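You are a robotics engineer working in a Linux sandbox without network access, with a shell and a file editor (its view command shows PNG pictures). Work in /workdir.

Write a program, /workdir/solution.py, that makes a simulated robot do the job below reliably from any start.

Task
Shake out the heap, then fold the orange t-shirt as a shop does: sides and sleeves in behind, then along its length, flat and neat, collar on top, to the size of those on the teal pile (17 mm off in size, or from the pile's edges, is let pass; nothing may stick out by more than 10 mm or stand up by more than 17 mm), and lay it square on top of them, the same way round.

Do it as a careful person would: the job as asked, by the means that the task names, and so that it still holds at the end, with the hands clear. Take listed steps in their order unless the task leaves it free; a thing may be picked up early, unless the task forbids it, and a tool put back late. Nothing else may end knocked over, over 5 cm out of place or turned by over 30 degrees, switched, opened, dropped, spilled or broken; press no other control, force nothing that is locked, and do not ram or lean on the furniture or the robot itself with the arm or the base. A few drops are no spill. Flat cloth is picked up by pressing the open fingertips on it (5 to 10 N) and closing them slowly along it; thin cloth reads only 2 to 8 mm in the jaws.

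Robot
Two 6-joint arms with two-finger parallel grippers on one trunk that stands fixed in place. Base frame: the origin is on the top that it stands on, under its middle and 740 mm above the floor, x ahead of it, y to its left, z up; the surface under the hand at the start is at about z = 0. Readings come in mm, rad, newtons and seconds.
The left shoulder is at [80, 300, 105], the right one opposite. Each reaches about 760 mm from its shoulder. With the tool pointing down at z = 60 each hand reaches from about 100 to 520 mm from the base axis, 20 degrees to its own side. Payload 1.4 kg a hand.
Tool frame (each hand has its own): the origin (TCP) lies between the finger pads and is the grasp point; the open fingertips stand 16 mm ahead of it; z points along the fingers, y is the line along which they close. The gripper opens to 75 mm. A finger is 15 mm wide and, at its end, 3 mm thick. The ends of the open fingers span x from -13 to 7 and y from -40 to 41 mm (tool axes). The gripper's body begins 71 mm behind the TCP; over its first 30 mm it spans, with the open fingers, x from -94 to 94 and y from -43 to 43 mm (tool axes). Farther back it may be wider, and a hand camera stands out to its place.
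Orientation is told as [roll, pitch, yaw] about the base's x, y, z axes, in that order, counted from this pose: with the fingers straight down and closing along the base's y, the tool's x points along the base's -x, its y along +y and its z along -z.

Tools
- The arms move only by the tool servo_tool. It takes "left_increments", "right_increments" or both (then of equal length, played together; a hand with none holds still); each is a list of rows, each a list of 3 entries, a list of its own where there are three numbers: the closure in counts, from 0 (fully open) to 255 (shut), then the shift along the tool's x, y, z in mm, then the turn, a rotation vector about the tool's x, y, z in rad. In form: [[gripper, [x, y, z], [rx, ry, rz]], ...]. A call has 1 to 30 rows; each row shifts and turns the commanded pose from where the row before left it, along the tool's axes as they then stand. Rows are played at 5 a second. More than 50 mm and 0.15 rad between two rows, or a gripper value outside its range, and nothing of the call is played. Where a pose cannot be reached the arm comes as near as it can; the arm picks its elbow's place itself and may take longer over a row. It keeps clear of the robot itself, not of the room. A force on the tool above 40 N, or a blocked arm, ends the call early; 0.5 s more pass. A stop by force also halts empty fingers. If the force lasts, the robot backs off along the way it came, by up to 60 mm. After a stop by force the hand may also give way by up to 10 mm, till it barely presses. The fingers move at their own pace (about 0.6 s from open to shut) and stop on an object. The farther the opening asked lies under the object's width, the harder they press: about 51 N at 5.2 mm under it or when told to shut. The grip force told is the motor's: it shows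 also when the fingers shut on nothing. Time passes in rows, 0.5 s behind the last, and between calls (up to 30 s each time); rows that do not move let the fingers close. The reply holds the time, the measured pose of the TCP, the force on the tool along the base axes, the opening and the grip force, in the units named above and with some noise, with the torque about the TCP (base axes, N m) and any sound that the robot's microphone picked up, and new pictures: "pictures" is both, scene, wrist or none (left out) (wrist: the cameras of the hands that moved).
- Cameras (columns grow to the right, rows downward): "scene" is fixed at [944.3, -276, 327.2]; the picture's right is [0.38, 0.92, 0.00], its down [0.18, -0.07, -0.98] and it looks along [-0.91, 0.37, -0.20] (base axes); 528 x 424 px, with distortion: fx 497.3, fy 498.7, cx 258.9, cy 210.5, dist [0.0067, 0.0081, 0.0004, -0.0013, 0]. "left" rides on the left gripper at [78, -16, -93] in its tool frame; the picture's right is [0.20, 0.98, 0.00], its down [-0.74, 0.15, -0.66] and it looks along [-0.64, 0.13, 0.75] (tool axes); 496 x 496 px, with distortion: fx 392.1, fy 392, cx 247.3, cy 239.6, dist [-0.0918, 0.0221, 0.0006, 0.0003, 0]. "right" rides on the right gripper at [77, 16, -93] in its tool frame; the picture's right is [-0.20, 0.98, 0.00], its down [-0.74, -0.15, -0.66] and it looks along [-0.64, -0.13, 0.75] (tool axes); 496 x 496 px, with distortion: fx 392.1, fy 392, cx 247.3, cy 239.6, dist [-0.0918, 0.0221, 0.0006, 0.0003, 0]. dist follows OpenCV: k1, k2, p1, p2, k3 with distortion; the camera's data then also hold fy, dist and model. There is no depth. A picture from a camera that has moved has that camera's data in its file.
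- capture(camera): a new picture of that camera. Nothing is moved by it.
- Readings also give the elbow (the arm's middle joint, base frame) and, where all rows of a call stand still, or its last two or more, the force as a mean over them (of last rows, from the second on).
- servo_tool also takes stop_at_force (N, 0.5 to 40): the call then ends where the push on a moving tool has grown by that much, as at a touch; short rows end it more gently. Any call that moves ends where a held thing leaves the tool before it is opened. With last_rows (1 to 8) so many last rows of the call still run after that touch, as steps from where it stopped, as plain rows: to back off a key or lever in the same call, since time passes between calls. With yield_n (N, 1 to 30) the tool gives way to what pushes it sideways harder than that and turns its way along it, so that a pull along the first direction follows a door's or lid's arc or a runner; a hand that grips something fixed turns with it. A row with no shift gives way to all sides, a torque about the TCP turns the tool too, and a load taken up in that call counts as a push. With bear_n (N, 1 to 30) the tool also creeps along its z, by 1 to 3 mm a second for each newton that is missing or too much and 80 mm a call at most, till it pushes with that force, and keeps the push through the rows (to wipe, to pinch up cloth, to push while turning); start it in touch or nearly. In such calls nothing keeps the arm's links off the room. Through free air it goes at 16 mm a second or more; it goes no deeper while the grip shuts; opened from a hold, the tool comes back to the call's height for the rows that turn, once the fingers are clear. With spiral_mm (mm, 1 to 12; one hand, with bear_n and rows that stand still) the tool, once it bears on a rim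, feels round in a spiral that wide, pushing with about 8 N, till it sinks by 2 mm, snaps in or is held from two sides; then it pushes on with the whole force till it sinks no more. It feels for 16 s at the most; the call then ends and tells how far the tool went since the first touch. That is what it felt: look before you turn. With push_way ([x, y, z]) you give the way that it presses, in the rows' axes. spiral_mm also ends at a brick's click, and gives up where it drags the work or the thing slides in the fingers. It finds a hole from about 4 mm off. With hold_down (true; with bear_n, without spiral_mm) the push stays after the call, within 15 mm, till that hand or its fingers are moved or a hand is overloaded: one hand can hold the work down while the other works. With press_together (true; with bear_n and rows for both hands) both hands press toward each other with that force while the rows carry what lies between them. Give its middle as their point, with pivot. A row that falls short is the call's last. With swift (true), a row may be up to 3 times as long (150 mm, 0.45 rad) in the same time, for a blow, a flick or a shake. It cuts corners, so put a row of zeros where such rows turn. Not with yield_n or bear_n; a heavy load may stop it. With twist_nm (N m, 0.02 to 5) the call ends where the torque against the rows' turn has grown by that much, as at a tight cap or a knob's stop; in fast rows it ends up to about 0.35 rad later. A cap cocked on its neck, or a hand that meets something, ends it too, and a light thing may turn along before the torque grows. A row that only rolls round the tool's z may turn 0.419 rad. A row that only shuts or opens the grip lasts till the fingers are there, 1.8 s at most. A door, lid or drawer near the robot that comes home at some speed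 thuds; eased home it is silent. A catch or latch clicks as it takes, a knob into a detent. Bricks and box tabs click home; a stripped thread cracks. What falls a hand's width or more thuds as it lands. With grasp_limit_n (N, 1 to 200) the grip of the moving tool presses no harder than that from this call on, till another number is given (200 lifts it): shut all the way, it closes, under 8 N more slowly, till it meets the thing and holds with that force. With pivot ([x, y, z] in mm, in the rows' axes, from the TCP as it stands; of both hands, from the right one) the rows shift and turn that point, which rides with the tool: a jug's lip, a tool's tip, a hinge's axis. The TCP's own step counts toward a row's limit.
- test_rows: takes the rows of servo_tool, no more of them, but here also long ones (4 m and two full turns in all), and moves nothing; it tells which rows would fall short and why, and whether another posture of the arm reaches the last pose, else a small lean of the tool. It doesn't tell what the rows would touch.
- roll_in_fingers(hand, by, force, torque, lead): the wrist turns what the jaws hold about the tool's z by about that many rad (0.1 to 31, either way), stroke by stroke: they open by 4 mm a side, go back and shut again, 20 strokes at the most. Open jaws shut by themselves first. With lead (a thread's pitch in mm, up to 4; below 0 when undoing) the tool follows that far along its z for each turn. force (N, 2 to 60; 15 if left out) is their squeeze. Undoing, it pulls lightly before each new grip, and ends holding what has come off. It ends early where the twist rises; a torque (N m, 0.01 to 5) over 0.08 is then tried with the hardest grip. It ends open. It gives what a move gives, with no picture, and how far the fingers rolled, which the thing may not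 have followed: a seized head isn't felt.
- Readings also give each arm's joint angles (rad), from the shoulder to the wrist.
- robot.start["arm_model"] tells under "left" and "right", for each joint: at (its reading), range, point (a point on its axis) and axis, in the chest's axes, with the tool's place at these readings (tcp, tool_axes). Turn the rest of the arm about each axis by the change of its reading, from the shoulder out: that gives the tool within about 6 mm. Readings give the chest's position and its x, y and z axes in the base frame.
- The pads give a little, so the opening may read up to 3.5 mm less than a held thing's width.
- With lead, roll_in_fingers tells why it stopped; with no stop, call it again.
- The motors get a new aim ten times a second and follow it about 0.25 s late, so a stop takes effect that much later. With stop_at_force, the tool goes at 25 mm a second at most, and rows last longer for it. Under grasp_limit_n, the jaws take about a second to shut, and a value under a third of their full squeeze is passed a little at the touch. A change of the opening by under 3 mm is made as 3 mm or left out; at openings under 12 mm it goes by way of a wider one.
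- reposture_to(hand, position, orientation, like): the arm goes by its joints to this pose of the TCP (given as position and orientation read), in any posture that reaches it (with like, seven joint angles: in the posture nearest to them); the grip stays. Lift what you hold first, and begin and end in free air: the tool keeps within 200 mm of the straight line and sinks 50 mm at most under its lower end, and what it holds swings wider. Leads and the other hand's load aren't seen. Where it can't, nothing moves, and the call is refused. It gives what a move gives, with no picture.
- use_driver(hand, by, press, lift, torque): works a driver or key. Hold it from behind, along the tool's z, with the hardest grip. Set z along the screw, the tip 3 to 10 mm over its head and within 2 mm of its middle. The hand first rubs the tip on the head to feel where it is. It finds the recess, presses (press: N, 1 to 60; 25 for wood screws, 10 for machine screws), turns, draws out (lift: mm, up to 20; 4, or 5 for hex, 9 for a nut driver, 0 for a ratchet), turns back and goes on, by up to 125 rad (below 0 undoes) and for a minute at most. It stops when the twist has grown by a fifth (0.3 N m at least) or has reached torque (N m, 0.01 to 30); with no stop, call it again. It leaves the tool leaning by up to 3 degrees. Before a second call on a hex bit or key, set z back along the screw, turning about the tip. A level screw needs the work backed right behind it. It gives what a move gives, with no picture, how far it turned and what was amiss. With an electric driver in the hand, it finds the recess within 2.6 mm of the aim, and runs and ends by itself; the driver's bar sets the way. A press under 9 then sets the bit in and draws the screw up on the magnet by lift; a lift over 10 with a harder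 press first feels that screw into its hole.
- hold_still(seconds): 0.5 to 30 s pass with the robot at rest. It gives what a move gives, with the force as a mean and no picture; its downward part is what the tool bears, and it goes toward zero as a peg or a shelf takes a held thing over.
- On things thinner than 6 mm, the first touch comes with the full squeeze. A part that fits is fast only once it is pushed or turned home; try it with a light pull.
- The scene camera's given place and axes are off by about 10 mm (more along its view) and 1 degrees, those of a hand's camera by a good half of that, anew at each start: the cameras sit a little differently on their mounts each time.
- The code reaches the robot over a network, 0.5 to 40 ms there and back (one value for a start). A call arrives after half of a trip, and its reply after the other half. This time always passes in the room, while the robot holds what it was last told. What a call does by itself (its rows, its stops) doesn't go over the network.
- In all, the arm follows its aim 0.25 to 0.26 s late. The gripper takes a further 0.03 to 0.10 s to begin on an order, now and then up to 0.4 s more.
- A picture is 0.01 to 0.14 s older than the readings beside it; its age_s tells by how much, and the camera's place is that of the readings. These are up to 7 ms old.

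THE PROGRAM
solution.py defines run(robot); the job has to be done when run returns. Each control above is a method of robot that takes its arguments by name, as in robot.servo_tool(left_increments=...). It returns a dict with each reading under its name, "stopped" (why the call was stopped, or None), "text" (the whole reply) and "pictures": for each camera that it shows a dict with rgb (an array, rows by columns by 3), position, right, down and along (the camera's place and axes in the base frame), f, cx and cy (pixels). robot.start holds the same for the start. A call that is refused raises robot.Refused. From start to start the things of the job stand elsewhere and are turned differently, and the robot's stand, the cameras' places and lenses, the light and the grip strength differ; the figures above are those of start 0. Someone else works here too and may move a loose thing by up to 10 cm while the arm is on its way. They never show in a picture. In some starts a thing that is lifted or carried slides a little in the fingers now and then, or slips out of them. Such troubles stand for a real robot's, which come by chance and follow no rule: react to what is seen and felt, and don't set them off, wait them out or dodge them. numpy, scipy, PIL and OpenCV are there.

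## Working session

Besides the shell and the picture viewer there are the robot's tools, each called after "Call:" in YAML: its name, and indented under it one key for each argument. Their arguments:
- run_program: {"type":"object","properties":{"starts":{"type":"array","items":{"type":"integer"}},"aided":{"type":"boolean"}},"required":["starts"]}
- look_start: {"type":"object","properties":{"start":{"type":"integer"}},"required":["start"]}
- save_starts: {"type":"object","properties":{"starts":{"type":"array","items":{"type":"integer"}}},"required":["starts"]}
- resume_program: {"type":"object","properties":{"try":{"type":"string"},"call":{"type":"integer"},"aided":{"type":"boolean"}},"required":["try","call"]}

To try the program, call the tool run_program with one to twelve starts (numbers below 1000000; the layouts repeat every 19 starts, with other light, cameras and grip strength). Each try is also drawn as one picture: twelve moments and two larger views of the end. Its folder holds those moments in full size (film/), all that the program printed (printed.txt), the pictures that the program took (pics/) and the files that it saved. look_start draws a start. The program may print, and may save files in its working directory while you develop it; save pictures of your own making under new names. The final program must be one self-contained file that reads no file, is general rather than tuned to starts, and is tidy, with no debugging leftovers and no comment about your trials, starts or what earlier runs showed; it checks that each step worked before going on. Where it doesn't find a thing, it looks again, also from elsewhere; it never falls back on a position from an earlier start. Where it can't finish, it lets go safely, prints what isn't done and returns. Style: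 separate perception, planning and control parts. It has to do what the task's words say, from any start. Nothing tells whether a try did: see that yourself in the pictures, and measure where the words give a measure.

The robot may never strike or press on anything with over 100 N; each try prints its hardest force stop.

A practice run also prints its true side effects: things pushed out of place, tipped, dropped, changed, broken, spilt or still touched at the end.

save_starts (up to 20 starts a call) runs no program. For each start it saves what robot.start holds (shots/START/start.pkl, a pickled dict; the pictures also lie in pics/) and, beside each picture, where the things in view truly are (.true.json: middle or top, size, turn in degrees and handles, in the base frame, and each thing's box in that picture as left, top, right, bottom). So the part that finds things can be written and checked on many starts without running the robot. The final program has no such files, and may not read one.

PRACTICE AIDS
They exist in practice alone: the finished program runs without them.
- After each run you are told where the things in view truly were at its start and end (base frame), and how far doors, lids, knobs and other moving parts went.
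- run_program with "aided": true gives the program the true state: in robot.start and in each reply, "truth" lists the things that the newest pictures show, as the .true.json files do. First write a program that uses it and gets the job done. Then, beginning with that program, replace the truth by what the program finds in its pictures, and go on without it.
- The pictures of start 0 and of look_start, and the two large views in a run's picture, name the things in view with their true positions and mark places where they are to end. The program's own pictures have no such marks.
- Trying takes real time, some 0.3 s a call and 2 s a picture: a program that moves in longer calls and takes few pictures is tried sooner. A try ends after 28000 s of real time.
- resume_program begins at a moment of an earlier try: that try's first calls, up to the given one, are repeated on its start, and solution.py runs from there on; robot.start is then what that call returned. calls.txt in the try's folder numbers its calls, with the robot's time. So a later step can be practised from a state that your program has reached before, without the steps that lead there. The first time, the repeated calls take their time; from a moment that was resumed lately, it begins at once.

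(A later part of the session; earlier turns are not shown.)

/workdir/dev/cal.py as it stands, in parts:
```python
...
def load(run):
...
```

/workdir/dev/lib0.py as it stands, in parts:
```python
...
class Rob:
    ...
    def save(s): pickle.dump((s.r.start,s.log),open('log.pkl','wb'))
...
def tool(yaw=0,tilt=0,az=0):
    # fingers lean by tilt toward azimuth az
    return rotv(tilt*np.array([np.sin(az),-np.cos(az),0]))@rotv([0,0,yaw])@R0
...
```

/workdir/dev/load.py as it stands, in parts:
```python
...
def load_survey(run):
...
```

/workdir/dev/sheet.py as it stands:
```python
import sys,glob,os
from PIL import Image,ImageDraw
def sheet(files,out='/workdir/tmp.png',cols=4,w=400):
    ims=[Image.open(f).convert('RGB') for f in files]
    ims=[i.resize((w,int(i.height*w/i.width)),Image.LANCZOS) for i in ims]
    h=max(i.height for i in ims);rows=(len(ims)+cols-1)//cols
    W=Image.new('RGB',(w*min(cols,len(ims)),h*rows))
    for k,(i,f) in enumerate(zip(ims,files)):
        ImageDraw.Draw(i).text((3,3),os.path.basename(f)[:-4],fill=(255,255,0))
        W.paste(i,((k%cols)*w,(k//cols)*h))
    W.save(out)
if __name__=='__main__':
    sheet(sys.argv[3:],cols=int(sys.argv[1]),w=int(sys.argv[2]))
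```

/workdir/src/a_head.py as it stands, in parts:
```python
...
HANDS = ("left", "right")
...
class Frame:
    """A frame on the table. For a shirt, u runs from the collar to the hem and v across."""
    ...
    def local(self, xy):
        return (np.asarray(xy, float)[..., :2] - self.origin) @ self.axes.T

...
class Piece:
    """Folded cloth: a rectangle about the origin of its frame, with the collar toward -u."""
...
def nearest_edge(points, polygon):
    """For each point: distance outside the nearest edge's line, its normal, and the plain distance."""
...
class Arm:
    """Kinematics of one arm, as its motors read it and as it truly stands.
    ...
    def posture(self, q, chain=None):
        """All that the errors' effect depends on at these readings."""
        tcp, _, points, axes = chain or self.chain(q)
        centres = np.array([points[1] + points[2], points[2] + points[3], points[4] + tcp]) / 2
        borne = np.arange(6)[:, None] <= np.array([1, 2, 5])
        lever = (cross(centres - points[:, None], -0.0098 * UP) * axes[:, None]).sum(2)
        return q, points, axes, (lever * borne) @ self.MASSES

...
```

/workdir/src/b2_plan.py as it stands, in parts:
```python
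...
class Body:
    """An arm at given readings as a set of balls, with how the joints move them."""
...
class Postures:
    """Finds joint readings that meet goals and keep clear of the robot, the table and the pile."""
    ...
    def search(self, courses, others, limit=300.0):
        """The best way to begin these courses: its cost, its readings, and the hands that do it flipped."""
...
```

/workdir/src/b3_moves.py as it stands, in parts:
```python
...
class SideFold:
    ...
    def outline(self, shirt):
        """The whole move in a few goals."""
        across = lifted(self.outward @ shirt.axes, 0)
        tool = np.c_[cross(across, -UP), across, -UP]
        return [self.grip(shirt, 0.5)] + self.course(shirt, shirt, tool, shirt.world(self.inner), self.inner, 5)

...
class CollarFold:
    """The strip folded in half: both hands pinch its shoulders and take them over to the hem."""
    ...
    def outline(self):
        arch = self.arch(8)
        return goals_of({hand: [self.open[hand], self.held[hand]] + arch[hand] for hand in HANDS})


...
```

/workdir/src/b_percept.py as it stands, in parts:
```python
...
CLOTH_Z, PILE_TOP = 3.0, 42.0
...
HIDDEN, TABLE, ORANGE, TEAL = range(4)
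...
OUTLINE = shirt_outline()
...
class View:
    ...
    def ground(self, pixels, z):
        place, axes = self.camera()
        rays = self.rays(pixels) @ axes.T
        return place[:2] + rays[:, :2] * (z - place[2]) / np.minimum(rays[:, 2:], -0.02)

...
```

View /workdir/tmp.png

```text
read_image /workdir/tmp.png failed: ret.returncode=1, ret.stderr=b'convert: the picture is 1500x4500 pixels; each side may be at most 4096\n'
```

```bash
cd /workdir && python3 - <<'E'
from PIL import Image
for f in ['runs/031_start17/s_packet.png','runs/031_start17/s_final.png','runs/031_start6/s_packet.png']: print(Image.open(f).size)
ims=[Image.open(f) for f in ['runs/031_start17/s_packet.png','runs/031_start17/s_final.png','runs/031_start6/s_packet.png']]
W=Image.new('RGB',(sum(i.width for i in ims),496));x=0
for i in ims: W.paste(i,(x,0));x+=i.width
W.save('tmp1.png')
E
P=runs/031_start6/pics; python3 dev/sheet.py 6 320 $P/{128,129,130,131,132,133}_left.png $P/{128,129,130,131,132,133}_right.png $P/{128,129,130,131,132,133}_scene.png
```

```text
(496, 496)
(992, 496)
(992, 496)
```

View /workdir/tmp1.png

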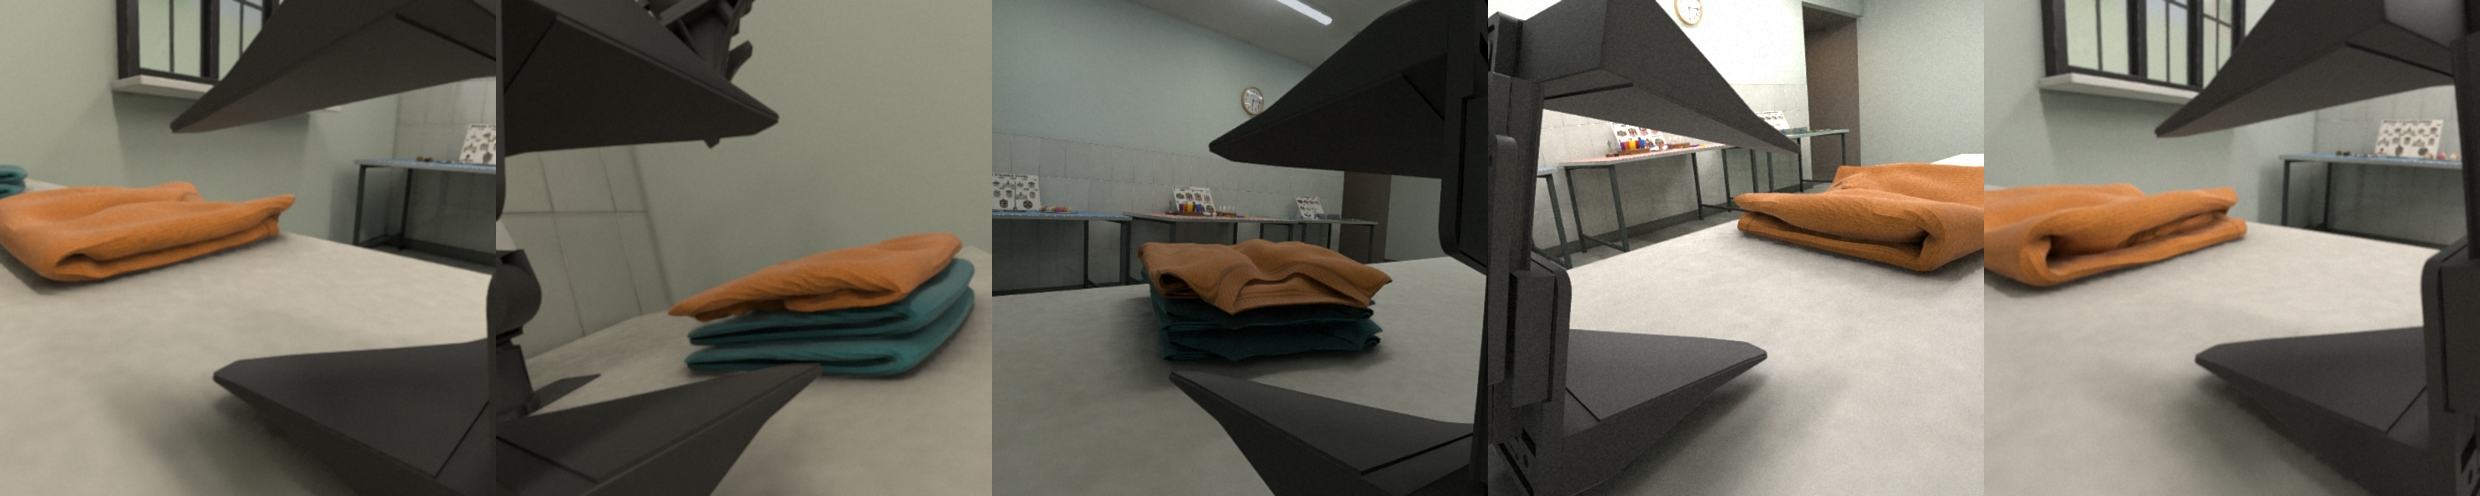

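View /workdir/tmp.png

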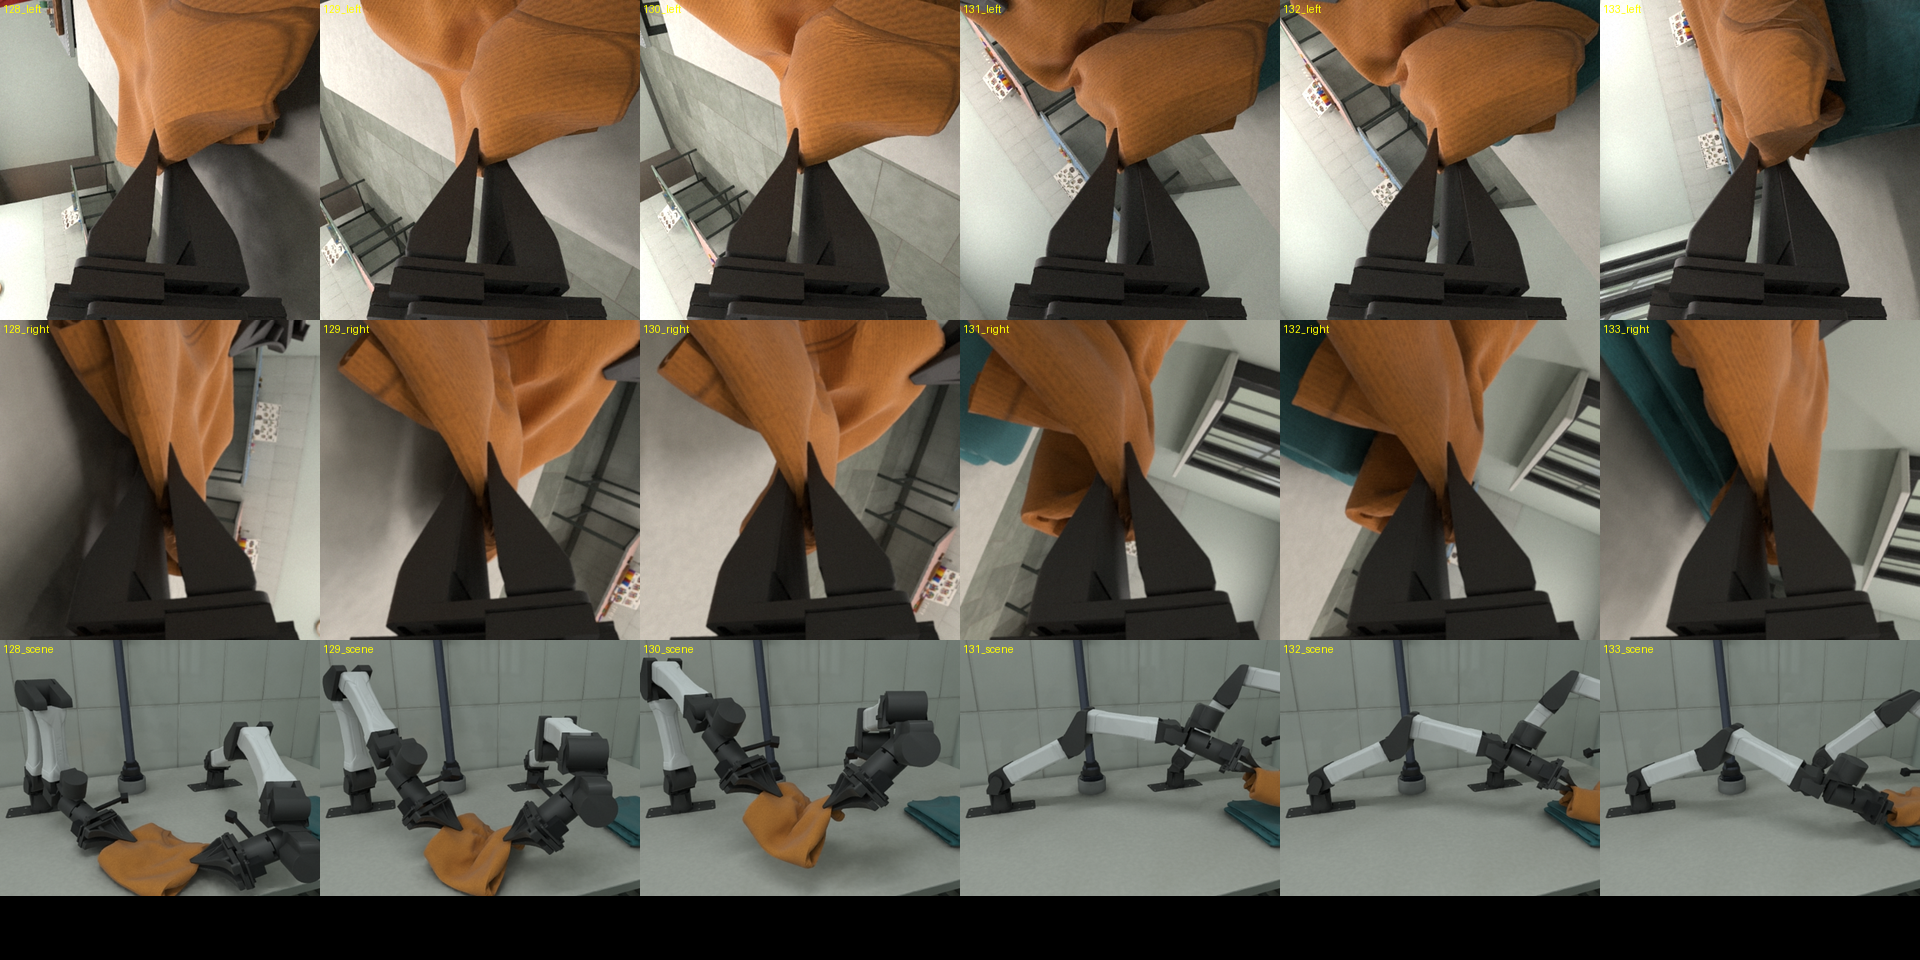

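```bash
cd /workdir && grep -E "^\s+\[(58|59|6[0-2]|6[7-9]|70|7[6-9])\]" runs/031_start14/log.txt | cut -c1-170; echo; grep -E "^\s+\[(5[8-9]|6[0-3])\]" runs/031_start6/log.txt | cut -c1-170; echo; grep -vE "travel<" runs/031_start16/log.txt | tail -22 | cut -c1-170; ls runs/031_start16/pics | grep png | tail -8; ls runs/031_start14/film
```

```text
  [58] travel<begin<fold_in_half    t=173.7 real=348 l aim[126.3  44.2  79.6] off[ 3.  -1.3  1.9] z[  3 -48 -88] F[ 0.4 -1.   0.7] w=36.0 
  [58] travel<begin<fold_in_half    t=173.7 real=348 r aim[ 133.  -120.1   79.6] off[-0.3 -0.8  0.9] z[-19  30 -93] F[1.4 0.5 0. ] w=36.0 
  [59] move<descend<nip             t=175.0 real=349 l aim[126.3  44.2  23.6] off[ 1.7 -0.6  3.7] z[  2 -48 -88] F[0.  1.3 2.6] w=36.0 
  [59] move<descend<nip             t=175.0 real=349 r aim[ 133.  -120.1   23.6] off[-0.4 -0.4  1.3] z[-19  32 -93] F[0.  0.2 0.2] w=36.0 
  [60] move<nip<fold_in_half        t=176.2 real=351 l aim[124.6  46.7   7.7] off[ 2.3 -2.2 17.1] z[  2 -49 -87] F[-2.9  8.3 18.1] w=36.0 
  [60] move<nip<fold_in_half        t=176.2 real=351 r aim[ 132.7 -121.7    8.4] off[-0.3 -0.4  0.3] z[-18  32 -93] F[0.5 0.6 0.9] w=36.0 
  [61] move<nip<fold_in_half        t=177.3 real=355 l aim[128.4  43.8  24. ] off[0. 0. 0.] z[  3 -49 -87] F[1.3 0.1 0.9] w=17.8 FAIL stopped in row 3 (left hand): the fo
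  [61] move<nip<fold_in_half        t=177.3 real=355 r aim[ 131.8 -122.3    7.5] off[0. 0. 0.] z[-18  32 -93] F[0.8 0.9 0.9] w=17.8 FAIL stopped in row 3 (left hand): the
  [62] move<slip_out<fold_in_half   t=180.2 real=361 l aim[123.7  77.8 107.4] off[ 0.3  2.2 -6.9] z[ 30 -45 -84] F[ 1.2  0.4 -0.3] w=26.1 
  [62] move<slip_out<fold_in_half   t=180.2 real=361 r aim[ 134.6 -152.8  107.4] off[-1.3 -0.4 -1.3] z[-21  23 -95] F[ 0.2 -0.6 -0.9] w=25.7 
  [67] travel<begin<fold_in_half    t=200.6 real=376 l aim[125.9  43.8  79.6] off[ 2.  -0.4 -2.5] z[  3 -47 -88] F[ 0.2 -0.8  0. ] w=36.0 
  [67] travel<begin<fold_in_half    t=200.6 real=376 r aim[ 132.6 -120.5   79.6] off[-0.2 -0.5  2.4] z[-20  30 -93] F[0.5 0.  0.6] w=35.6 
  [68] move<descend<nip             t=202.0 real=378 l aim[125.9  43.5  27.3] off[0. 0. 0.] z[  2 -48 -88] F[ 0.  -0.1 -0.1] w=36.0 FAIL stopped in row 4 (left hand): the
  [68] move<descend<nip             t=202.0 real=378 r aim[ 131.7 -122.7   27.9] off[0. 0. 0.] z[-19  31 -93] F[-0.4  0.2 -1. ] w=35.6 FAIL stopped in row 4 (left hand): 
  [69] move<nip<fold_in_half        t=203.1 real=379 l aim[125.5  46.    7.7] off[-0.5 -0.6 17.3] z[  2 -49 -87] F[-6.2  8.7 20.5] w=36.0 
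  [69] move<nip<fold_in_half        t=203.1 real=379 r aim[ 132.6 -120.8    8.4] off[1.1 2.5 4.5] z[-18  33 -93] F[ 0.   0.9 -0.5] w=35.6 
  [70] move<nip<fold_in_half        t=204.2 real=383 l aim[125.9  44.   24.3] off[0. 0. 0.] z[  3 -50 -87] F[-0.5  0.2  2.8] w=17.8 FAIL stopped in row 3 (left hand): the
  [70] move<nip<fold_in_half        t=204.2 real=383 r aim[ 134.  -118.7   11. ] off[0. 0. 0.] z[-18  33 -93] F[0.4 0.1 0.1] w=17.8 FAIL stopped in row 3 (left hand): the
  [76] travel<begin<fold_in_half    t=227.5 real=404 l aim[125.4  43.2  79.6] off[-0.   3.  -3.6] z[  2 -47 -88] F[0.4 0.5 0.5] w=35.6 
  [76] travel<begin<fold_in_half    t=227.5 real=404 r aim[ 132.2 -119.1   79.6] off[-0.  -0.2  0.5] z[-20  31 -93] F[1.9 0.  1.5] w=35.6 
  [77] move<descend<nip             t=228.9 real=405 l aim[125.4  43.1  23.6] off[-1.6  3.3  3.2] z[  1 -47 -88] F[-3.1  4.3  8.4] w=35.6 
  [77] move<descend<nip             t=228.9 real=405 r aim[ 132.2 -119.1   23.6] off[-0.2  0.   1.7] z[-19  32 -93] F[0.4 0.8 0.1] w=35.6 
  [78] move<nip<fold_in_half        t=230.1 real=408 l aim[126.1  42.9   7.7] off[-2.7  4.7 15.6] z[  1 -46 -89] F[-7.3 10.3 24.7] w=35.6 
  [78] move<nip<fold_in_half        t=230.1 real=408 r aim[ 131.7 -121.     8.4] off[-0.8  0.5  2.2] z[-19  32 -93] F[0.1 0.  1.1] w=35.6 
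  [79] move<nip<fold_in_half        t=230.8 real=409 l aim[123.3  47.4  25.4] off[0. 0. 0.] z[  1 -47 -88] F[0.4 0.9 1.1] w=30.4 FAIL stopped in row 1 (left hand): the fo
  [79] move<nip<fold_in_half        t=230.8 real=409 r aim[ 130.7 -120.    10.3] off[0. 0. 0.] z[-19  32 -93] F[ 0.1 -0.4 -0.2] w=29.7 FAIL stopped in row 1 (left hand): 

  [58] travel<begin<fold_in_half    t=155.8 real=346 l aim[156.2  63.2  79.6] off[4.1 2.7 1.4] z[ -4 -47 -88] F[-0.1 -1.4  0.1] w=36.1 
  [58] travel<begin<fold_in_half    t=155.8 real=346 r aim[ 137.6 -104.1   79.6] off[-2.9  0.8  1. ] z[-13  43 -89] F[ 1.  -0.2  0.1] w=35.3 
  [59] move<descend<nip             t=157.3 real=349 l aim[156.2  63.2  23.6] off[1.5 1.4 0.3] z[ -5 -47 -88] F[ 0.1 -0.8  1.1] w=36.1 
  [59] move<descend<nip             t=157.3 real=349 r aim[ 137.5 -104.2   23.6] off[-1.2  1.9  2.9] z[ -9  45 -89] F[0.  0.  0.7] w=35.3 
  [60] move<nip<fold_in_half        t=158.4 real=353 l aim[154.4  64.6   7.5] off[0.3 0.3 0.8] z[ -6 -47 -88] F[0.3 0.3 2.3] w=36.1 
  [60] move<nip<fold_in_half        t=158.4 real=353 r aim[ 137.5 -107.2    8.1] off[0.2 4.8 4.3] z[ -6  46 -89] F[1.  0.1 0.6] w=35.3 
  [61] move<nip<fold_in_half        t=160.4 real=362 l aim[153.   61.1   5.4] off[ 2.4 -0.1  1.3] z[ -5 -47 -88] F[0.8 2.  1.3] w=3.1 
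  [61] move<nip<fold_in_half        t=160.4 real=362 r aim[ 137.2 -103.2    6.4] off[0.9 3.6 4.2] z[ -1  46 -89] F[ 1.6 -0.7  1.8] w=3.4 
  [62] move<glide<nip               t=161.8 real=368 l aim[154.5  56.   24. ] off[ 1.7  0.8 -1.1] z[ -6 -55 -83] F[-0.2 -0.2  1. ] w=3.1 
  [62] move<glide<nip               t=161.8 real=368 r aim[139.1 -99.3  24. ] off[-1.1 -3.4 -3.9] z[-12  50 -86] F[-0.2  1.  -0.3] w=3.4 

  [46] move<pinch<take_sleeve_over  t=130.8 real=264 r aim[ 226.1 -279.1  -10.5] off[-12.9  -3.9  17.3] z[-28 -12 -95] F[ 1.1  0.2 12.5] w=28.8 
  [47] move<pinch<take_sleeve_over  t=132.7 real=274 r aim[ 231.6 -301.    -7.7] off[-17.5   3.5  14.1] z[-22  -6 -97] F[ 0.1  2.8 12.8] w=2.4 
R   pinch 47 [75.0, 2.4]
  [48] follow<take_sleeve_over<fold_side t=136.5 real=292 r aim[ 416.  -455.3   22. ] off[-1.7  4.5  0. ] z[-30 -19 -93] F[-1.9  0.7  0.5] w=2.4 
  [49] let_go<take_sleeve_over<fold_side t=137.7 real=298 r aim[ 416.  -455.3   22. ] off[-1.5  4.3  0. ] z[-30 -19 -93] F[-1.4 -0.4  0.1] w=34.2 
  [50] follow<let_go<take_sleeve_over t=139.6 real=306 r aim[ 445.8 -456.2   86.8] off[ 0.9 -0.1 -4.7] z[-19 -51 -84] F[-1.5  0.1 -0.4] w=34.2 
  [57] pat<press_side<fold_side     t=170.7 real=367 r aim[ 431.1 -371.2   58. ] off[-0.1  1.1 -5.3] z[   2   -1 -100] F[ 3.3 -1.3  0. ] w=20.1 
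R == step 4 folding the shirt along its length at call 57 t 171 real 367
   match (334,-504,0.98) 0.88 0.78
R shirt 59 (335,-499,0.96) [-1, 1] [(-88, 88), (-88, 86), (-86, 84), (-84, 82), (-82, 82), (-82, 82), (-77, 80)]
R   shirt own [[415, 60, 6], [401, -61, 12], [70, 61, 5], [90, -60, 23]] neck [1. 3.] top 25.0 open 0.49
R strip (452,-329,0.97) 436x174
R slide 59 (452,-329,0.97) -> (352,-229,0.52) {'right': ([-44.0, 47.0], 0.0)}
R   plan ['slide', 'slide_to'] 1 []
  [61] move<descend<slide           t=208.9 real=451 r aim[ 388.3 -339.4   33. ] off[3.4 1.2 4.3] z[   1    0 -100] F[0.  0.6 0.4] w=69.9 
  [62] move<slide<slide_to          t=209.7 real=453 r aim[ 385.9 -340.2   16. ] off[2.2 1.5 2.7] z[   0    0 -100] F[-0.1  0.4  0.8] w=69.9 
  [63] move<slide<slide_to          t=213.4 real=472 r aim[ 284.6 -218.    -1.6] off[14.8 -3.5  8.9] z[   3   -5 -100] F[ 1.9 -2.7  8.2] w=69.9 
  [64] follow<rise<slide            t=214.6 real=476 r aim[ 299.4 -221.5   82.2] off[-1.2 -1.  -5.6] z[  -3   -5 -100] F[-0.7  0.1 -1.4] w=69.9 
   match (174,-354,0.52) 0.88 0.74
   match (179,-349,0.52) 0.88 0.73
   match (179,-349,0.52) 0.88 0.74
R TROUBLE Trouble('the shirt does not lie as it should') 
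076_right.png
077_right.png
084_right.png
085_right.png
086_right.png
088_right.png
089_right.png
090_right.png
00_0s.png
01_13s.png
02_50s.png
03_62s.png
04_73s.png
05_98s.png
06_111s.png
07_133s.png
08_158s.png
09_177s.png
10_217s.png
11_239s.png
```

View /workdir/runs/031_start16/film.png

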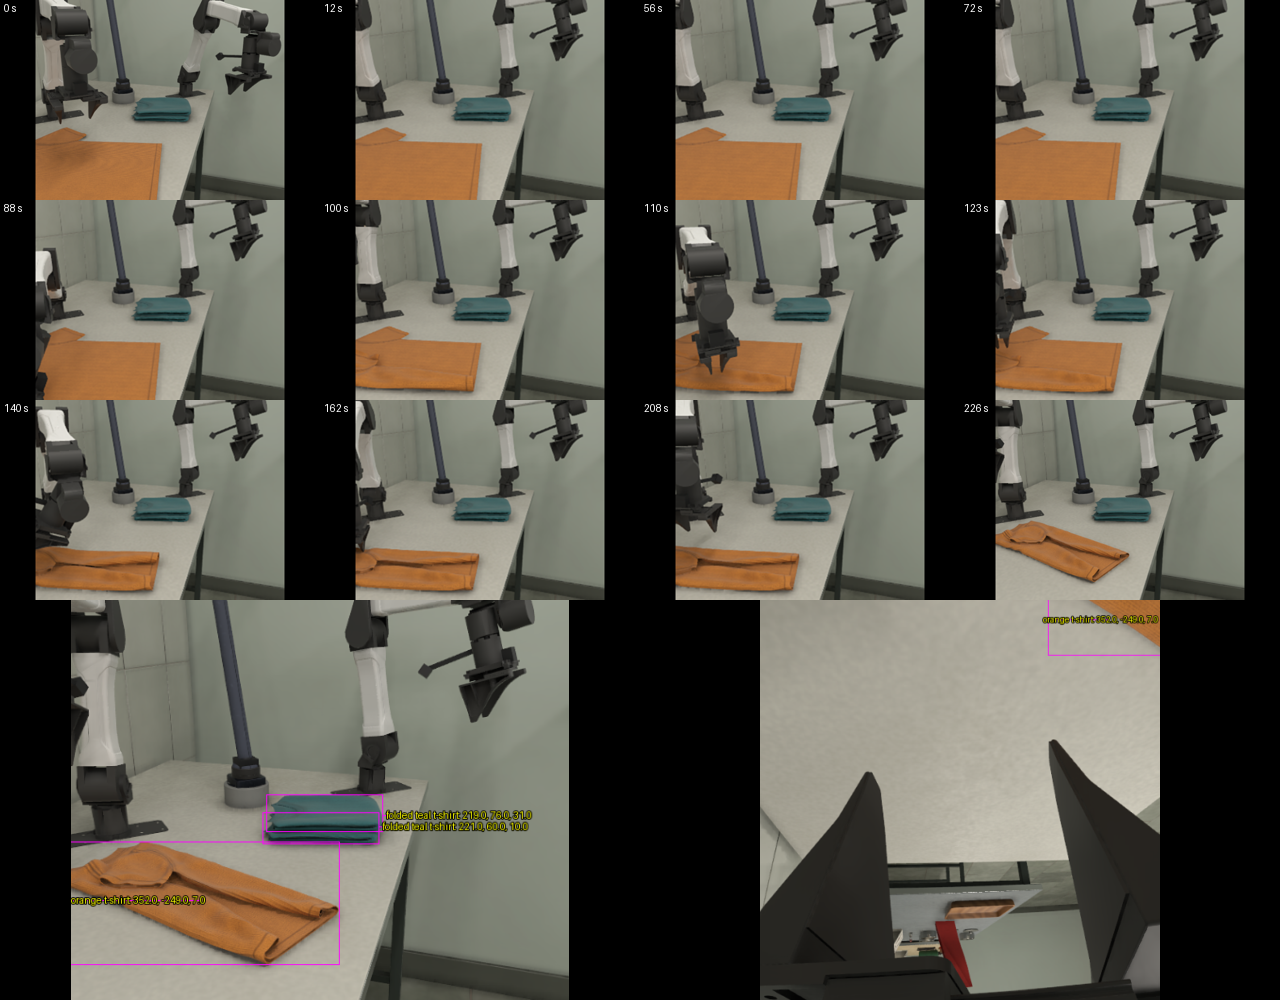

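```bash
cd /workdir && sed -n 58,62p runs/031_start14/calls.txt | cut -c1-300; cat dev/load.py; python3 dev/sheet.py 2 800 runs/031_start14/film/09_177s.png runs/031_start14/film/10_217s.png
```

```text
58 173.7 s servo_tool
59 175.0 s servo_tool
60 176.2 s servo_tool
61 177.3 s servo_tool
62 180.2 s servo_tool
import sys,pickle,os
src=''.join(open('/workdir/src/'+f).read() for f in('a_head.py','b_percept.py','b2_plan.py','b3_moves.py','b4_room.py','c_control.py'))
exec(src)
np.set_printoptions(precision=1, suppress=True, linewidth=200)
def load_survey(run):
    s,V,e,sh,f=pickle.load(open(run+'/survey.pkl','rb'))
    arms={h:Arm(s['arm_model'][h],np.array(s['chest position'])) for h in HANDS}
    for h in HANDS: arms[h].errors=e[h]
    views=[]
    for rgb,lab,lens,dist,given,post,h in V:
        v=View.__new__(View);v.rgb,v.labels,v.lens,v.distortion,v.given,v.posture,v.arm=rgb,lab,lens,dist,given,post,arms[h];views.append(v)
    return s,arms,views,Frame(*sh)
```

View /workdir/tmp.png

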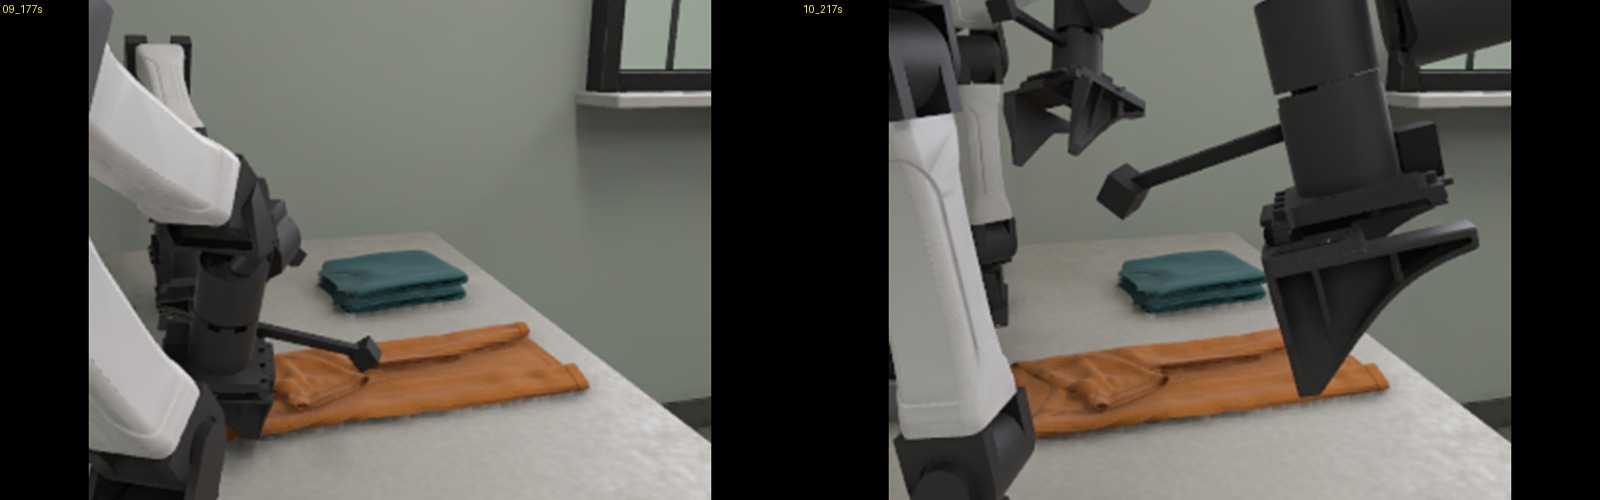

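```bash
cd /workdir && cat > dev/q1.py <<'E'
exec(open('/workdir/dev/load.py').read())
np.set_printoptions(precision=2)
def arms_of(k):
    s,e,sh,f=pickle.load(open(f'/workdir/cache/{k}.pkl','rb'))
    arms={h:Arm(s['arm_model'][h],np.array(s['chest position'])) for h in HANDS}
    for h in HANDS: arms[h].errors=e[h]
    return arms,Frame(*sh)
if __name__=='__main__':
  for k,strip in ((14,Piece(Frame(np.array([297,-31.]),.04),431,182)),(6,Piece(Frame(np.array([313,-39.]),-.11),430,186)),(17,Piece(Frame(np.array([294,-4.]),-.04),435,182))):
    arms,_=arms_of(k); P=Postures(arms)
    c,q,fl=P.search(CollarFold(strip).outline(),{})
    print(k,c,fl)
    for h in HANDS:
        b=Body(arms[h],q[h]); print(h,q[h],b.tip, 'tool x',b.tool[:,0])
        if h=='left': print(np.c_[b.balls,Body.RADII].round()[[3,7,8,11,12,13,14,15,16,17,18,19]].astype(int).tolist())
  print(arms['left'].limits)
E
python3 dev/q1.py
```

```text
14 22.781568559033655 []
left [ 1.49 -0.52  2.75  0.42  1.51 -1.55] [126.34  44.44   9.63] tool x [ 1.    0.04 -0.  ]
[[62, 280, 105, 54], [51, 411, 334, 50], [57, 336, 346, 40], [69, 181, 231, 45], [75, 112, 183, 45], [71, 135, 142, 45], [70, 111, 98, 45], [56, 88, 104, 35], [52, 127, 84, 35], [93, 87, 48, 22], [144, 126, 111, 15], [192, 122, 93, 30]]
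right [ 1.09 -0.6   2.66  0.81  1.2  -1.96] [ 132.94 -119.7     9.6 ] tool x [ 0.98  0.03 -0.18]
6 13.264641460042544 []
left [ 1.2  -0.5   2.7   0.44  1.31 -1.95] [156.26  63.03   9.63] tool x [ 0.99 -0.11 -0.  ]
[[67, 281, 105, 54], [21, 400, 337, 50], [48, 331, 351, 40], [106, 182, 242, 45], [132, 116, 196, 45], [117, 135, 155, 45], [114, 108, 113, 45], [96, 88, 121, 35], [99, 125, 97, 35], [134, 77, 66, 22], [189, 113, 128, 15], [236, 100, 112, 30]]
right [ 1.1  -0.6   2.75  0.65  1.36 -1.86] [ 137.79 -104.33    9.61] tool x [ 0.99 -0.07 -0.09]
17 20.690621939151168 []
left [ 1.18 -0.6   2.77  0.58  1.34 -1.96] [127.93  84.91   9.63] tool x [ 1.   -0.05 -0.03]
[[67, 281, 105, 54], [11, 419, 323, 50], [39, 351, 340, 40], [100, 200, 235, 45], [125, 140, 182, 45], [109, 163, 143, 45], [106, 141, 98, 45], [89, 120, 104, 35], [90, 160, 85, 35], [126, 116, 48, 22], [181, 145, 112, 15], [228, 135, 95, 30]]
right [ 1.56 -0.6   2.75  0.48  1.63 -1.5 ] [121.36 -79.33   9.62] tool x [ 1.   -0.07  0.03]
[[-2.58  3.02]
 [-0.7   2.06]
 [ 0.03  3.05]
 [-1.54  1.54]
 [ 0.03  3.11]
 [-2.06  2.06]]
```

```bash
cd /workdir && for s in 14 6 17; do echo == $s; grep -E "move<(slide|pinch)" runs/031_start$s/log.txt | cut -c1-150; done; python3 - <<'E'
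exec(open('/workdir/dev/q1.py').read().split("if __name__")[0])
np.set_printoptions(precision=3)
for k in (14,6,17,16):
    arms,_=arms_of(k)
    for h in HANDS: print(k,h,arms[h].errors)
E
```

```text
== 14
  [13] move<slide<slide_to          t=46.1 real=54 l aim[269.1 -33.8  11. ] off[-0.2 -1.7  6.7] z[   1   -1 -100] F[-0.4 -0.2  0.8] w=70.0 
  [13] move<slide<slide_to          t=46.1 real=54 r aim[ 279.9 -286.6   11. ] off[2.1 1.5 2.8] z[   0    0 -100] F[0.  0.1 0.8] w=70.0 
  [14] move<slide<slide_to          t=50.1 real=70 l aim[230.7 110.7  -5.1] off[  6.  -14.3   9.8] z[   2   -3 -100] F[ 0.2 -3.2  5.5] w=70.0 
  [14] move<slide<slide_to          t=50.1 real=70 r aim[ 239.9 -151.4   -4.4] off[-1.3 -0.6  5.8] z[   0   -1 -100] F[-0.2 -1.8  5.3] w=70.0 
  [24] move<pinch<take_sleeve_over  t=69.7 real=91 r aim[ 209.8 -263.7    2. ] off[-0.3  0.7  3.4] z[-29 -22 -93] F[-0.9  0.3  4.1] w=29.0 
  [25] move<pinch<take_sleeve_over  t=70.7 real=95 r aim[ 223.6 -255.9  -11.2] off[-12.7  -6.3  15.1] z[-28 -22 -93] F[0.3 1.2 8.3] w=29.0 
  [26] move<pinch<take_sleeve_over  t=72.7 real=103 r aim[ 211.9 -236.4  -13.7] off[ -8.8 -16.   17.8] z[-31 -28 -91] F[ 0.8 -2.   8.9] w=4.0 
  [41] move<pinch<take_sleeve_over  t=118.0 real=218 r aim[183.  197.7   2. ] off[-2.4  0.9  2.7] z[-25  15 -96] F[1.3 2.  3.1] w=29.0 
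  [42] move<pinch<take_sleeve_over  t=119.0 real=223 r aim[188.2 179.2 -30.9] off[-7.1 18.8 32.6] z[-25  14 -96] F[0.1 1.  9.1] w=29.0 
  [43] move<pinch<take_sleeve_over  t=120.9 real=232 r aim[176.5 159.5 -28. ] off[-0.9 27.  29.5] z[-19  14 -97] F[1.  3.1 7. ] w=4.3 
== 6
  [13] move<slide<slide_to          t=31.4 real=35 l aim[240.8  55.6  11. ] off[-0.5 -2.9  3.5] z[   1    0 -100] F[ 0.5 -0.7  0.3] w=70.0 
  [13] move<slide<slide_to          t=31.4 real=35 r aim[ 240.9 -199.8   11. ] off[-0.5  1.4  2.7] z[   1    0 -100] F[-0.3  0.6 -0.3] w=70.0 
  [14] move<slide<slide_to          t=33.6 real=47 l aim[260.2 101.6  -6.4] off[ -3.  -10.1   8.9] z[  -1    0 -100] F[-0.1 -2.7  6.8] w=70.0 
  [14] move<slide<slide_to          t=33.6 real=47 r aim[ 263.4 -160.2   -5. ] off[-8.1 -3.9 10.1] z[  -1    0 -100] F[-1.  -1.8  7.6] w=70.0 
  [24] move<pinch<take_sleeve_over  t=52.7 real=69 r aim[ 214.4 -271.3    2. ] off[ 1.8 -0.7  5.5] z[-15 -10 -98] F[-0.5 -0.8  3.7] w=28.6 
  [25] move<pinch<take_sleeve_over  t=53.7 real=72 r aim[ 225.7 -264.2   -7.6] off[-7.9 -6.7 14. ] z[-14  -9 -99] F[ 0.3  0.3 12.4] w=28.6 
  [26] move<pinch<take_sleeve_over  t=55.6 real=81 r aim[ 216.  -243.6   -9.6] off[ -6.1 -16.1  16.4] z[-18 -17 -97] F[ 1.4 -1.7 12.2] w=4.2 
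  [41] move<pinch<take_sleeve_over  t=100.7 real=197 r aim[217.7 188.    2. ] off[1.9 1.7 5.8] z[-16  13 -98] F[1.  0.1 1.6] w=28.6 
  [42] move<pinch<take_sleeve_over  t=101.7 real=201 r aim[220.6 175.6 -27.9] off[-0.8 12.9 32.9] z[-14  13 -98] F[1.2 0.8 7.3] w=28.6 
  [43] move<pinch<take_sleeve_over  t=103.7 real=216 r aim[206.2 159.6 -23.6] off[ 9.4 23.5 27.8] z[   2    6 -100] F[1.1 0.8 7.2] w=4.8 
  [79] move<slide<slide_to          t=226.9 real=483 r aim[442.2 -52.3  16. ] off[-1.5  0.5  7.7] z[   1    1 -100] F[-1.9 -1.5  0. ] w=70.0 
  [81] move<slide<slide_to          t=234.5 real=519 r aim[409.6 -47.3 -16.3] off[11.4 12.  25.5] z[   3    7 -100] F[2.1 1.8 9.9] w=70.0 
== 17
  [14] move<pinch<take_sleeve_over  t=28.4 real=27 l aim[ 189.6 -231.7    2. ] off[-0.2  0.1  2.8] z[-29 -23 -93] F[ 1.8 -1.1  2.5] w=29.4 
  [15] move<pinch<take_sleeve_over  t=29.3 real=30 l aim[ 195.  -215.5  -34.9] off[ -4.5 -14.7  37.6] z[-28 -22 -94] F[-0.8  2.7  6.2] w=29.4 
  [16] move<pinch<take_sleeve_over  t=31.2 real=37 l aim[ 182.9 -197.7  -31.8] off[  2.8 -24.2  33.2] z[-25 -22 -94] F[0.6 0.7 6.4] w=3.6 
  [30] move<pinch<take_sleeve_over  t=75.1 real=139 r aim[183.  230.8   2. ] off[-1.3  1.4  3.9] z[-44  27 -86] F[2.3 2.9 3.1] w=29.0 
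  [31] move<pinch<take_sleeve_over  t=76.0 real=143 r aim[188.2 211.5 -38.3] off[-6.2 18.2 40.3] z[-44  26 -86] F[0.8 2.  8.6] w=29.0 
  [32] move<pinch<take_sleeve_over  t=77.9 real=154 r aim[176.4 191.6 -35.7] off[-2.1 25.6 38. ] z[-42  28 -87] F[1.6 3.1 7.3] w=3.0 
  [66] move<slide<slide_to          t=179.6 real=398 r aim[419.8 -10.2  16. ] off[-1.1  2.   4.7] z[   0    0 -100] F[-0.7  0.1  0.8] w=70.3 
  [68] move<slide<slide_to          t=187.1 real=449 r aim[375.3  12.  -18.4] off[12.2  5.  26.9] z[  -1   -1 -100] F[1.7 2.8 9. ] w=70.3 
14 left [  0.003   0.014  -0.166   0.173   0.041  -0.052   2.076   0.901  -6.841   0.002   0.005  -0.011   7.671  -6.605 -32.589  -0.005  -0.002   0.002   0.032   0.006   0.031]
14 right [ 0.024  0.008 -0.018  0.031  0.045 -0.034  2.236 -2.37  -3.201  0.     0.002  0.006  5.546 -0.998 -1.625 -0.001 -0.012  0.001 -0.     0.006  0.001]
6 left [  0.014  -0.001  -0.      0.03    0.026  -0.029  -3.794  -0.33  -16.042   0.002   0.004   0.01    9.456   1.957  -1.369   0.005  -0.016   0.003   0.005   0.006  -0.   ]
6 right [ -0.008   0.003  -0.007  -0.09   -0.046  -0.043   1.693  -1.254  -2.668  -0.012  -0.005   0.003 -20.3    -5.966   8.936  -0.003  -0.003  -0.001  -0.001   0.007   0.001]
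17 left [  0.009   0.011  -0.016  -0.067   0.004   0.013   4.55   -0.889  -1.635   0.007  -0.001   0.009 -17.539   2.672   5.787   0.002  -0.006   0.002   0.004   0.007  -0.   ]
17 right [-0.004  0.008  0.002  0.016 -0.015 -0.024  2.006 -1.234 10.257  0.002  0.002 -0.009  7.612  0.157  3.39  -0.005 -0.016  0.005  0.007  0.006  0.002]
16 left [ 0.009 -0.011  0.001 -0.027  0.016  0.035 -1.252  1.844 -5.713 -0.005 -0.006 -0.002 -3.796  5.635  1.761  0.002 -0.008  0.003 -0.005  0.001  0.002]
16 right [-0.001  0.006 -0.013 -0.035  0.008 -0.012  0.722  0.223 -2.266  0.001 -0.001  0.005 -8.238 -1.744  4.622 -0.006 -0.01   0.002  0.003  0.004 -0.   ]
```

```bash
cd /workdir && ls runs/*/survey.pkl; ls -la cache; python3 - <<'E'
exec(open('/workdir/dev/q1.py').read().split("if __name__")[0])
np.set_printoptions(precision=1)
for k in (1,2,3,4,5,6,12,13,14,16,17,21,24):
    arms,_=arms_of(k)
    print(k,[(round(float(np.linalg.norm(arms[h].errors/Arm.SPREAD)),1), round(float(np.abs(arms[h].errors/Arm.SPREAD).max()),1)) for h in HANDS])
E
```

```text
runs/006_start1/survey.pkl
runs/006_start12/survey.pkl
runs/006_start14/survey.pkl
runs/006_start16/survey.pkl
runs/006_start2/survey.pkl
runs/006_start3/survey.pkl
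runs/006_start5/survey.pkl
runs/006_start6/survey.pkl
total 33652
drwxr-xr-x  2 agent agent    4096 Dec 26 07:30 .
drwxr-xr-x 11 agent agent    4096 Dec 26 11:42 ..
-rw-r--r--  1 agent agent 2646145 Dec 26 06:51 1.pkl
-rw-r--r--  1 agent agent 2646148 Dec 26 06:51 12.pkl
-rw-r--r--  1 agent agent 2646113 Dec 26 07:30 13.pkl
-rw-r--r--  1 agent agent 2646148 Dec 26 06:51 14.pkl
-rw-r--r--  1 agent agent 2646151 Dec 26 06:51 16.pkl
-rw-r--r--  1 agent agent 2646116 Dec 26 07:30 17.pkl
-rw-r--r--  1 agent agent 2646149 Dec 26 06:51 2.pkl
-rw-r--r--  1 agent agent 2646114 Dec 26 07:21 21.pkl
-rw-r--r--  1 agent agent 2646110 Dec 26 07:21 24.pkl
-rw-r--r--  1 agent agent 2646143 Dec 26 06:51 3.pkl
-rw-r--r--  1 agent agent 2646114 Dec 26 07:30 4.pkl
-rw-r--r--  1 agent agent 2646151 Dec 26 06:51 5.pkl
-rw-r--r--  1 agent agent 2646149 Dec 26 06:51 6.pkl
1 [(4.3, 2.9), (5.3, 2.5)]
2 [(3.1, 1.5), (3.9, 2.7)]
3 [(4.4, 2.7), (4.2, 2.6)]
4 [(3.5, 1.9), (2.8, 1.6)]
5 [(4.4, 3.6), (3.7, 2.0)]
6 [(4.8, 3.2), (3.2, 1.8)]
12 [(2.9, 2.2), (3.5, 1.5)]
13 [(3.5, 2.3), (4.4, 2.5)]
14 [(13.0, 8.3), (3.8, 2.5)]
16 [(2.7, 1.6), (2.8, 2.0)]
17 [(3.2, 1.4), (4.5, 3.2)]
21 [(2.5, 1.3), (3.7, 2.7)]
24 [(4.5, 2.9), (4.0, 1.9)]
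```

```bash
cd /workdir && cat > dev/q2.py <<'E'
exec(open('/workdir/dev/load.py').read())
np.set_printoptions(precision=2)
s,arms,views,shirt=load_survey('/workdir/runs/006_start14')
print(len(views),shirt)
ims=[]
for k,v in enumerate(views):
    if v.arm is not arms['left']: continue
    px=v.outline(ORANGE)
    im=v.rgb.copy()
    d=np.array([0.])
    if len(px)>10:
        d=nearest_edge(shirt.local(v.ground(px,CLOTH_Z)),OUTLINE)[2]
        for p,dd in zip(px,d): cv2.circle(im,tuple(int(x) for x in p),2,(0,255,0) if dd<3 else (255,0,255),-1)
    print(k,v.posture[0],len(px),np.median(d).round(1))
    cv2.putText(im,str(k),(10,40),0,1.3,(255,255,0),2)
    ims.append(cv2.resize(im,(330,330)))
while len(ims)%5: ims.append(ims[0]*0)
cv2.imwrite('/workdir/tmp.png',np.vstack([np.hstack(ims[i:i+5]) for i in range(0,len(ims),5)])[...,::-1])
E
python3 dev/q2.py
```

```text
24 Frame(origin=array([ 129.02, -167.87]), angle=np.float64(0.05281388845166421))
0 [-0.9  -0.19  1.46  1.45  1.2   1.89] 0 0.0
2 [-0.36 -0.22  1.48  1.45  1.2   1.9 ] 0 0.0
4 [ 0.09 -0.2   1.45  1.45  1.2   1.91] 61 0.4
6 [ 0.6  -0.19  1.44  1.44  1.21  1.91] 170 1.3
16 [1.08 0.49 0.56 1.45 1.2  1.89] 199 1.7
17 [0.36 0.45 0.77 1.45 1.2  1.89] 119 0.6
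18 [ 0.65 -0.42  1.67  1.45  1.2   1.91] 122 2.1
19 [ 1.27 -0.42  1.67  1.46  1.93 -1.89] 105 3.4
20 [ 0.74  0.32  0.91  1.45  1.93 -1.91] 107 1.1
21 [ 1.41  0.43  0.68  1.45  1.94 -1.89] 88 1.1
22 [ 0.57  0.78  0.62  1.31  1.57 -0.  ] 90 0.8
23 [ 0.99 -0.12  1.84  1.    1.57  0.01] 140 3.6
```

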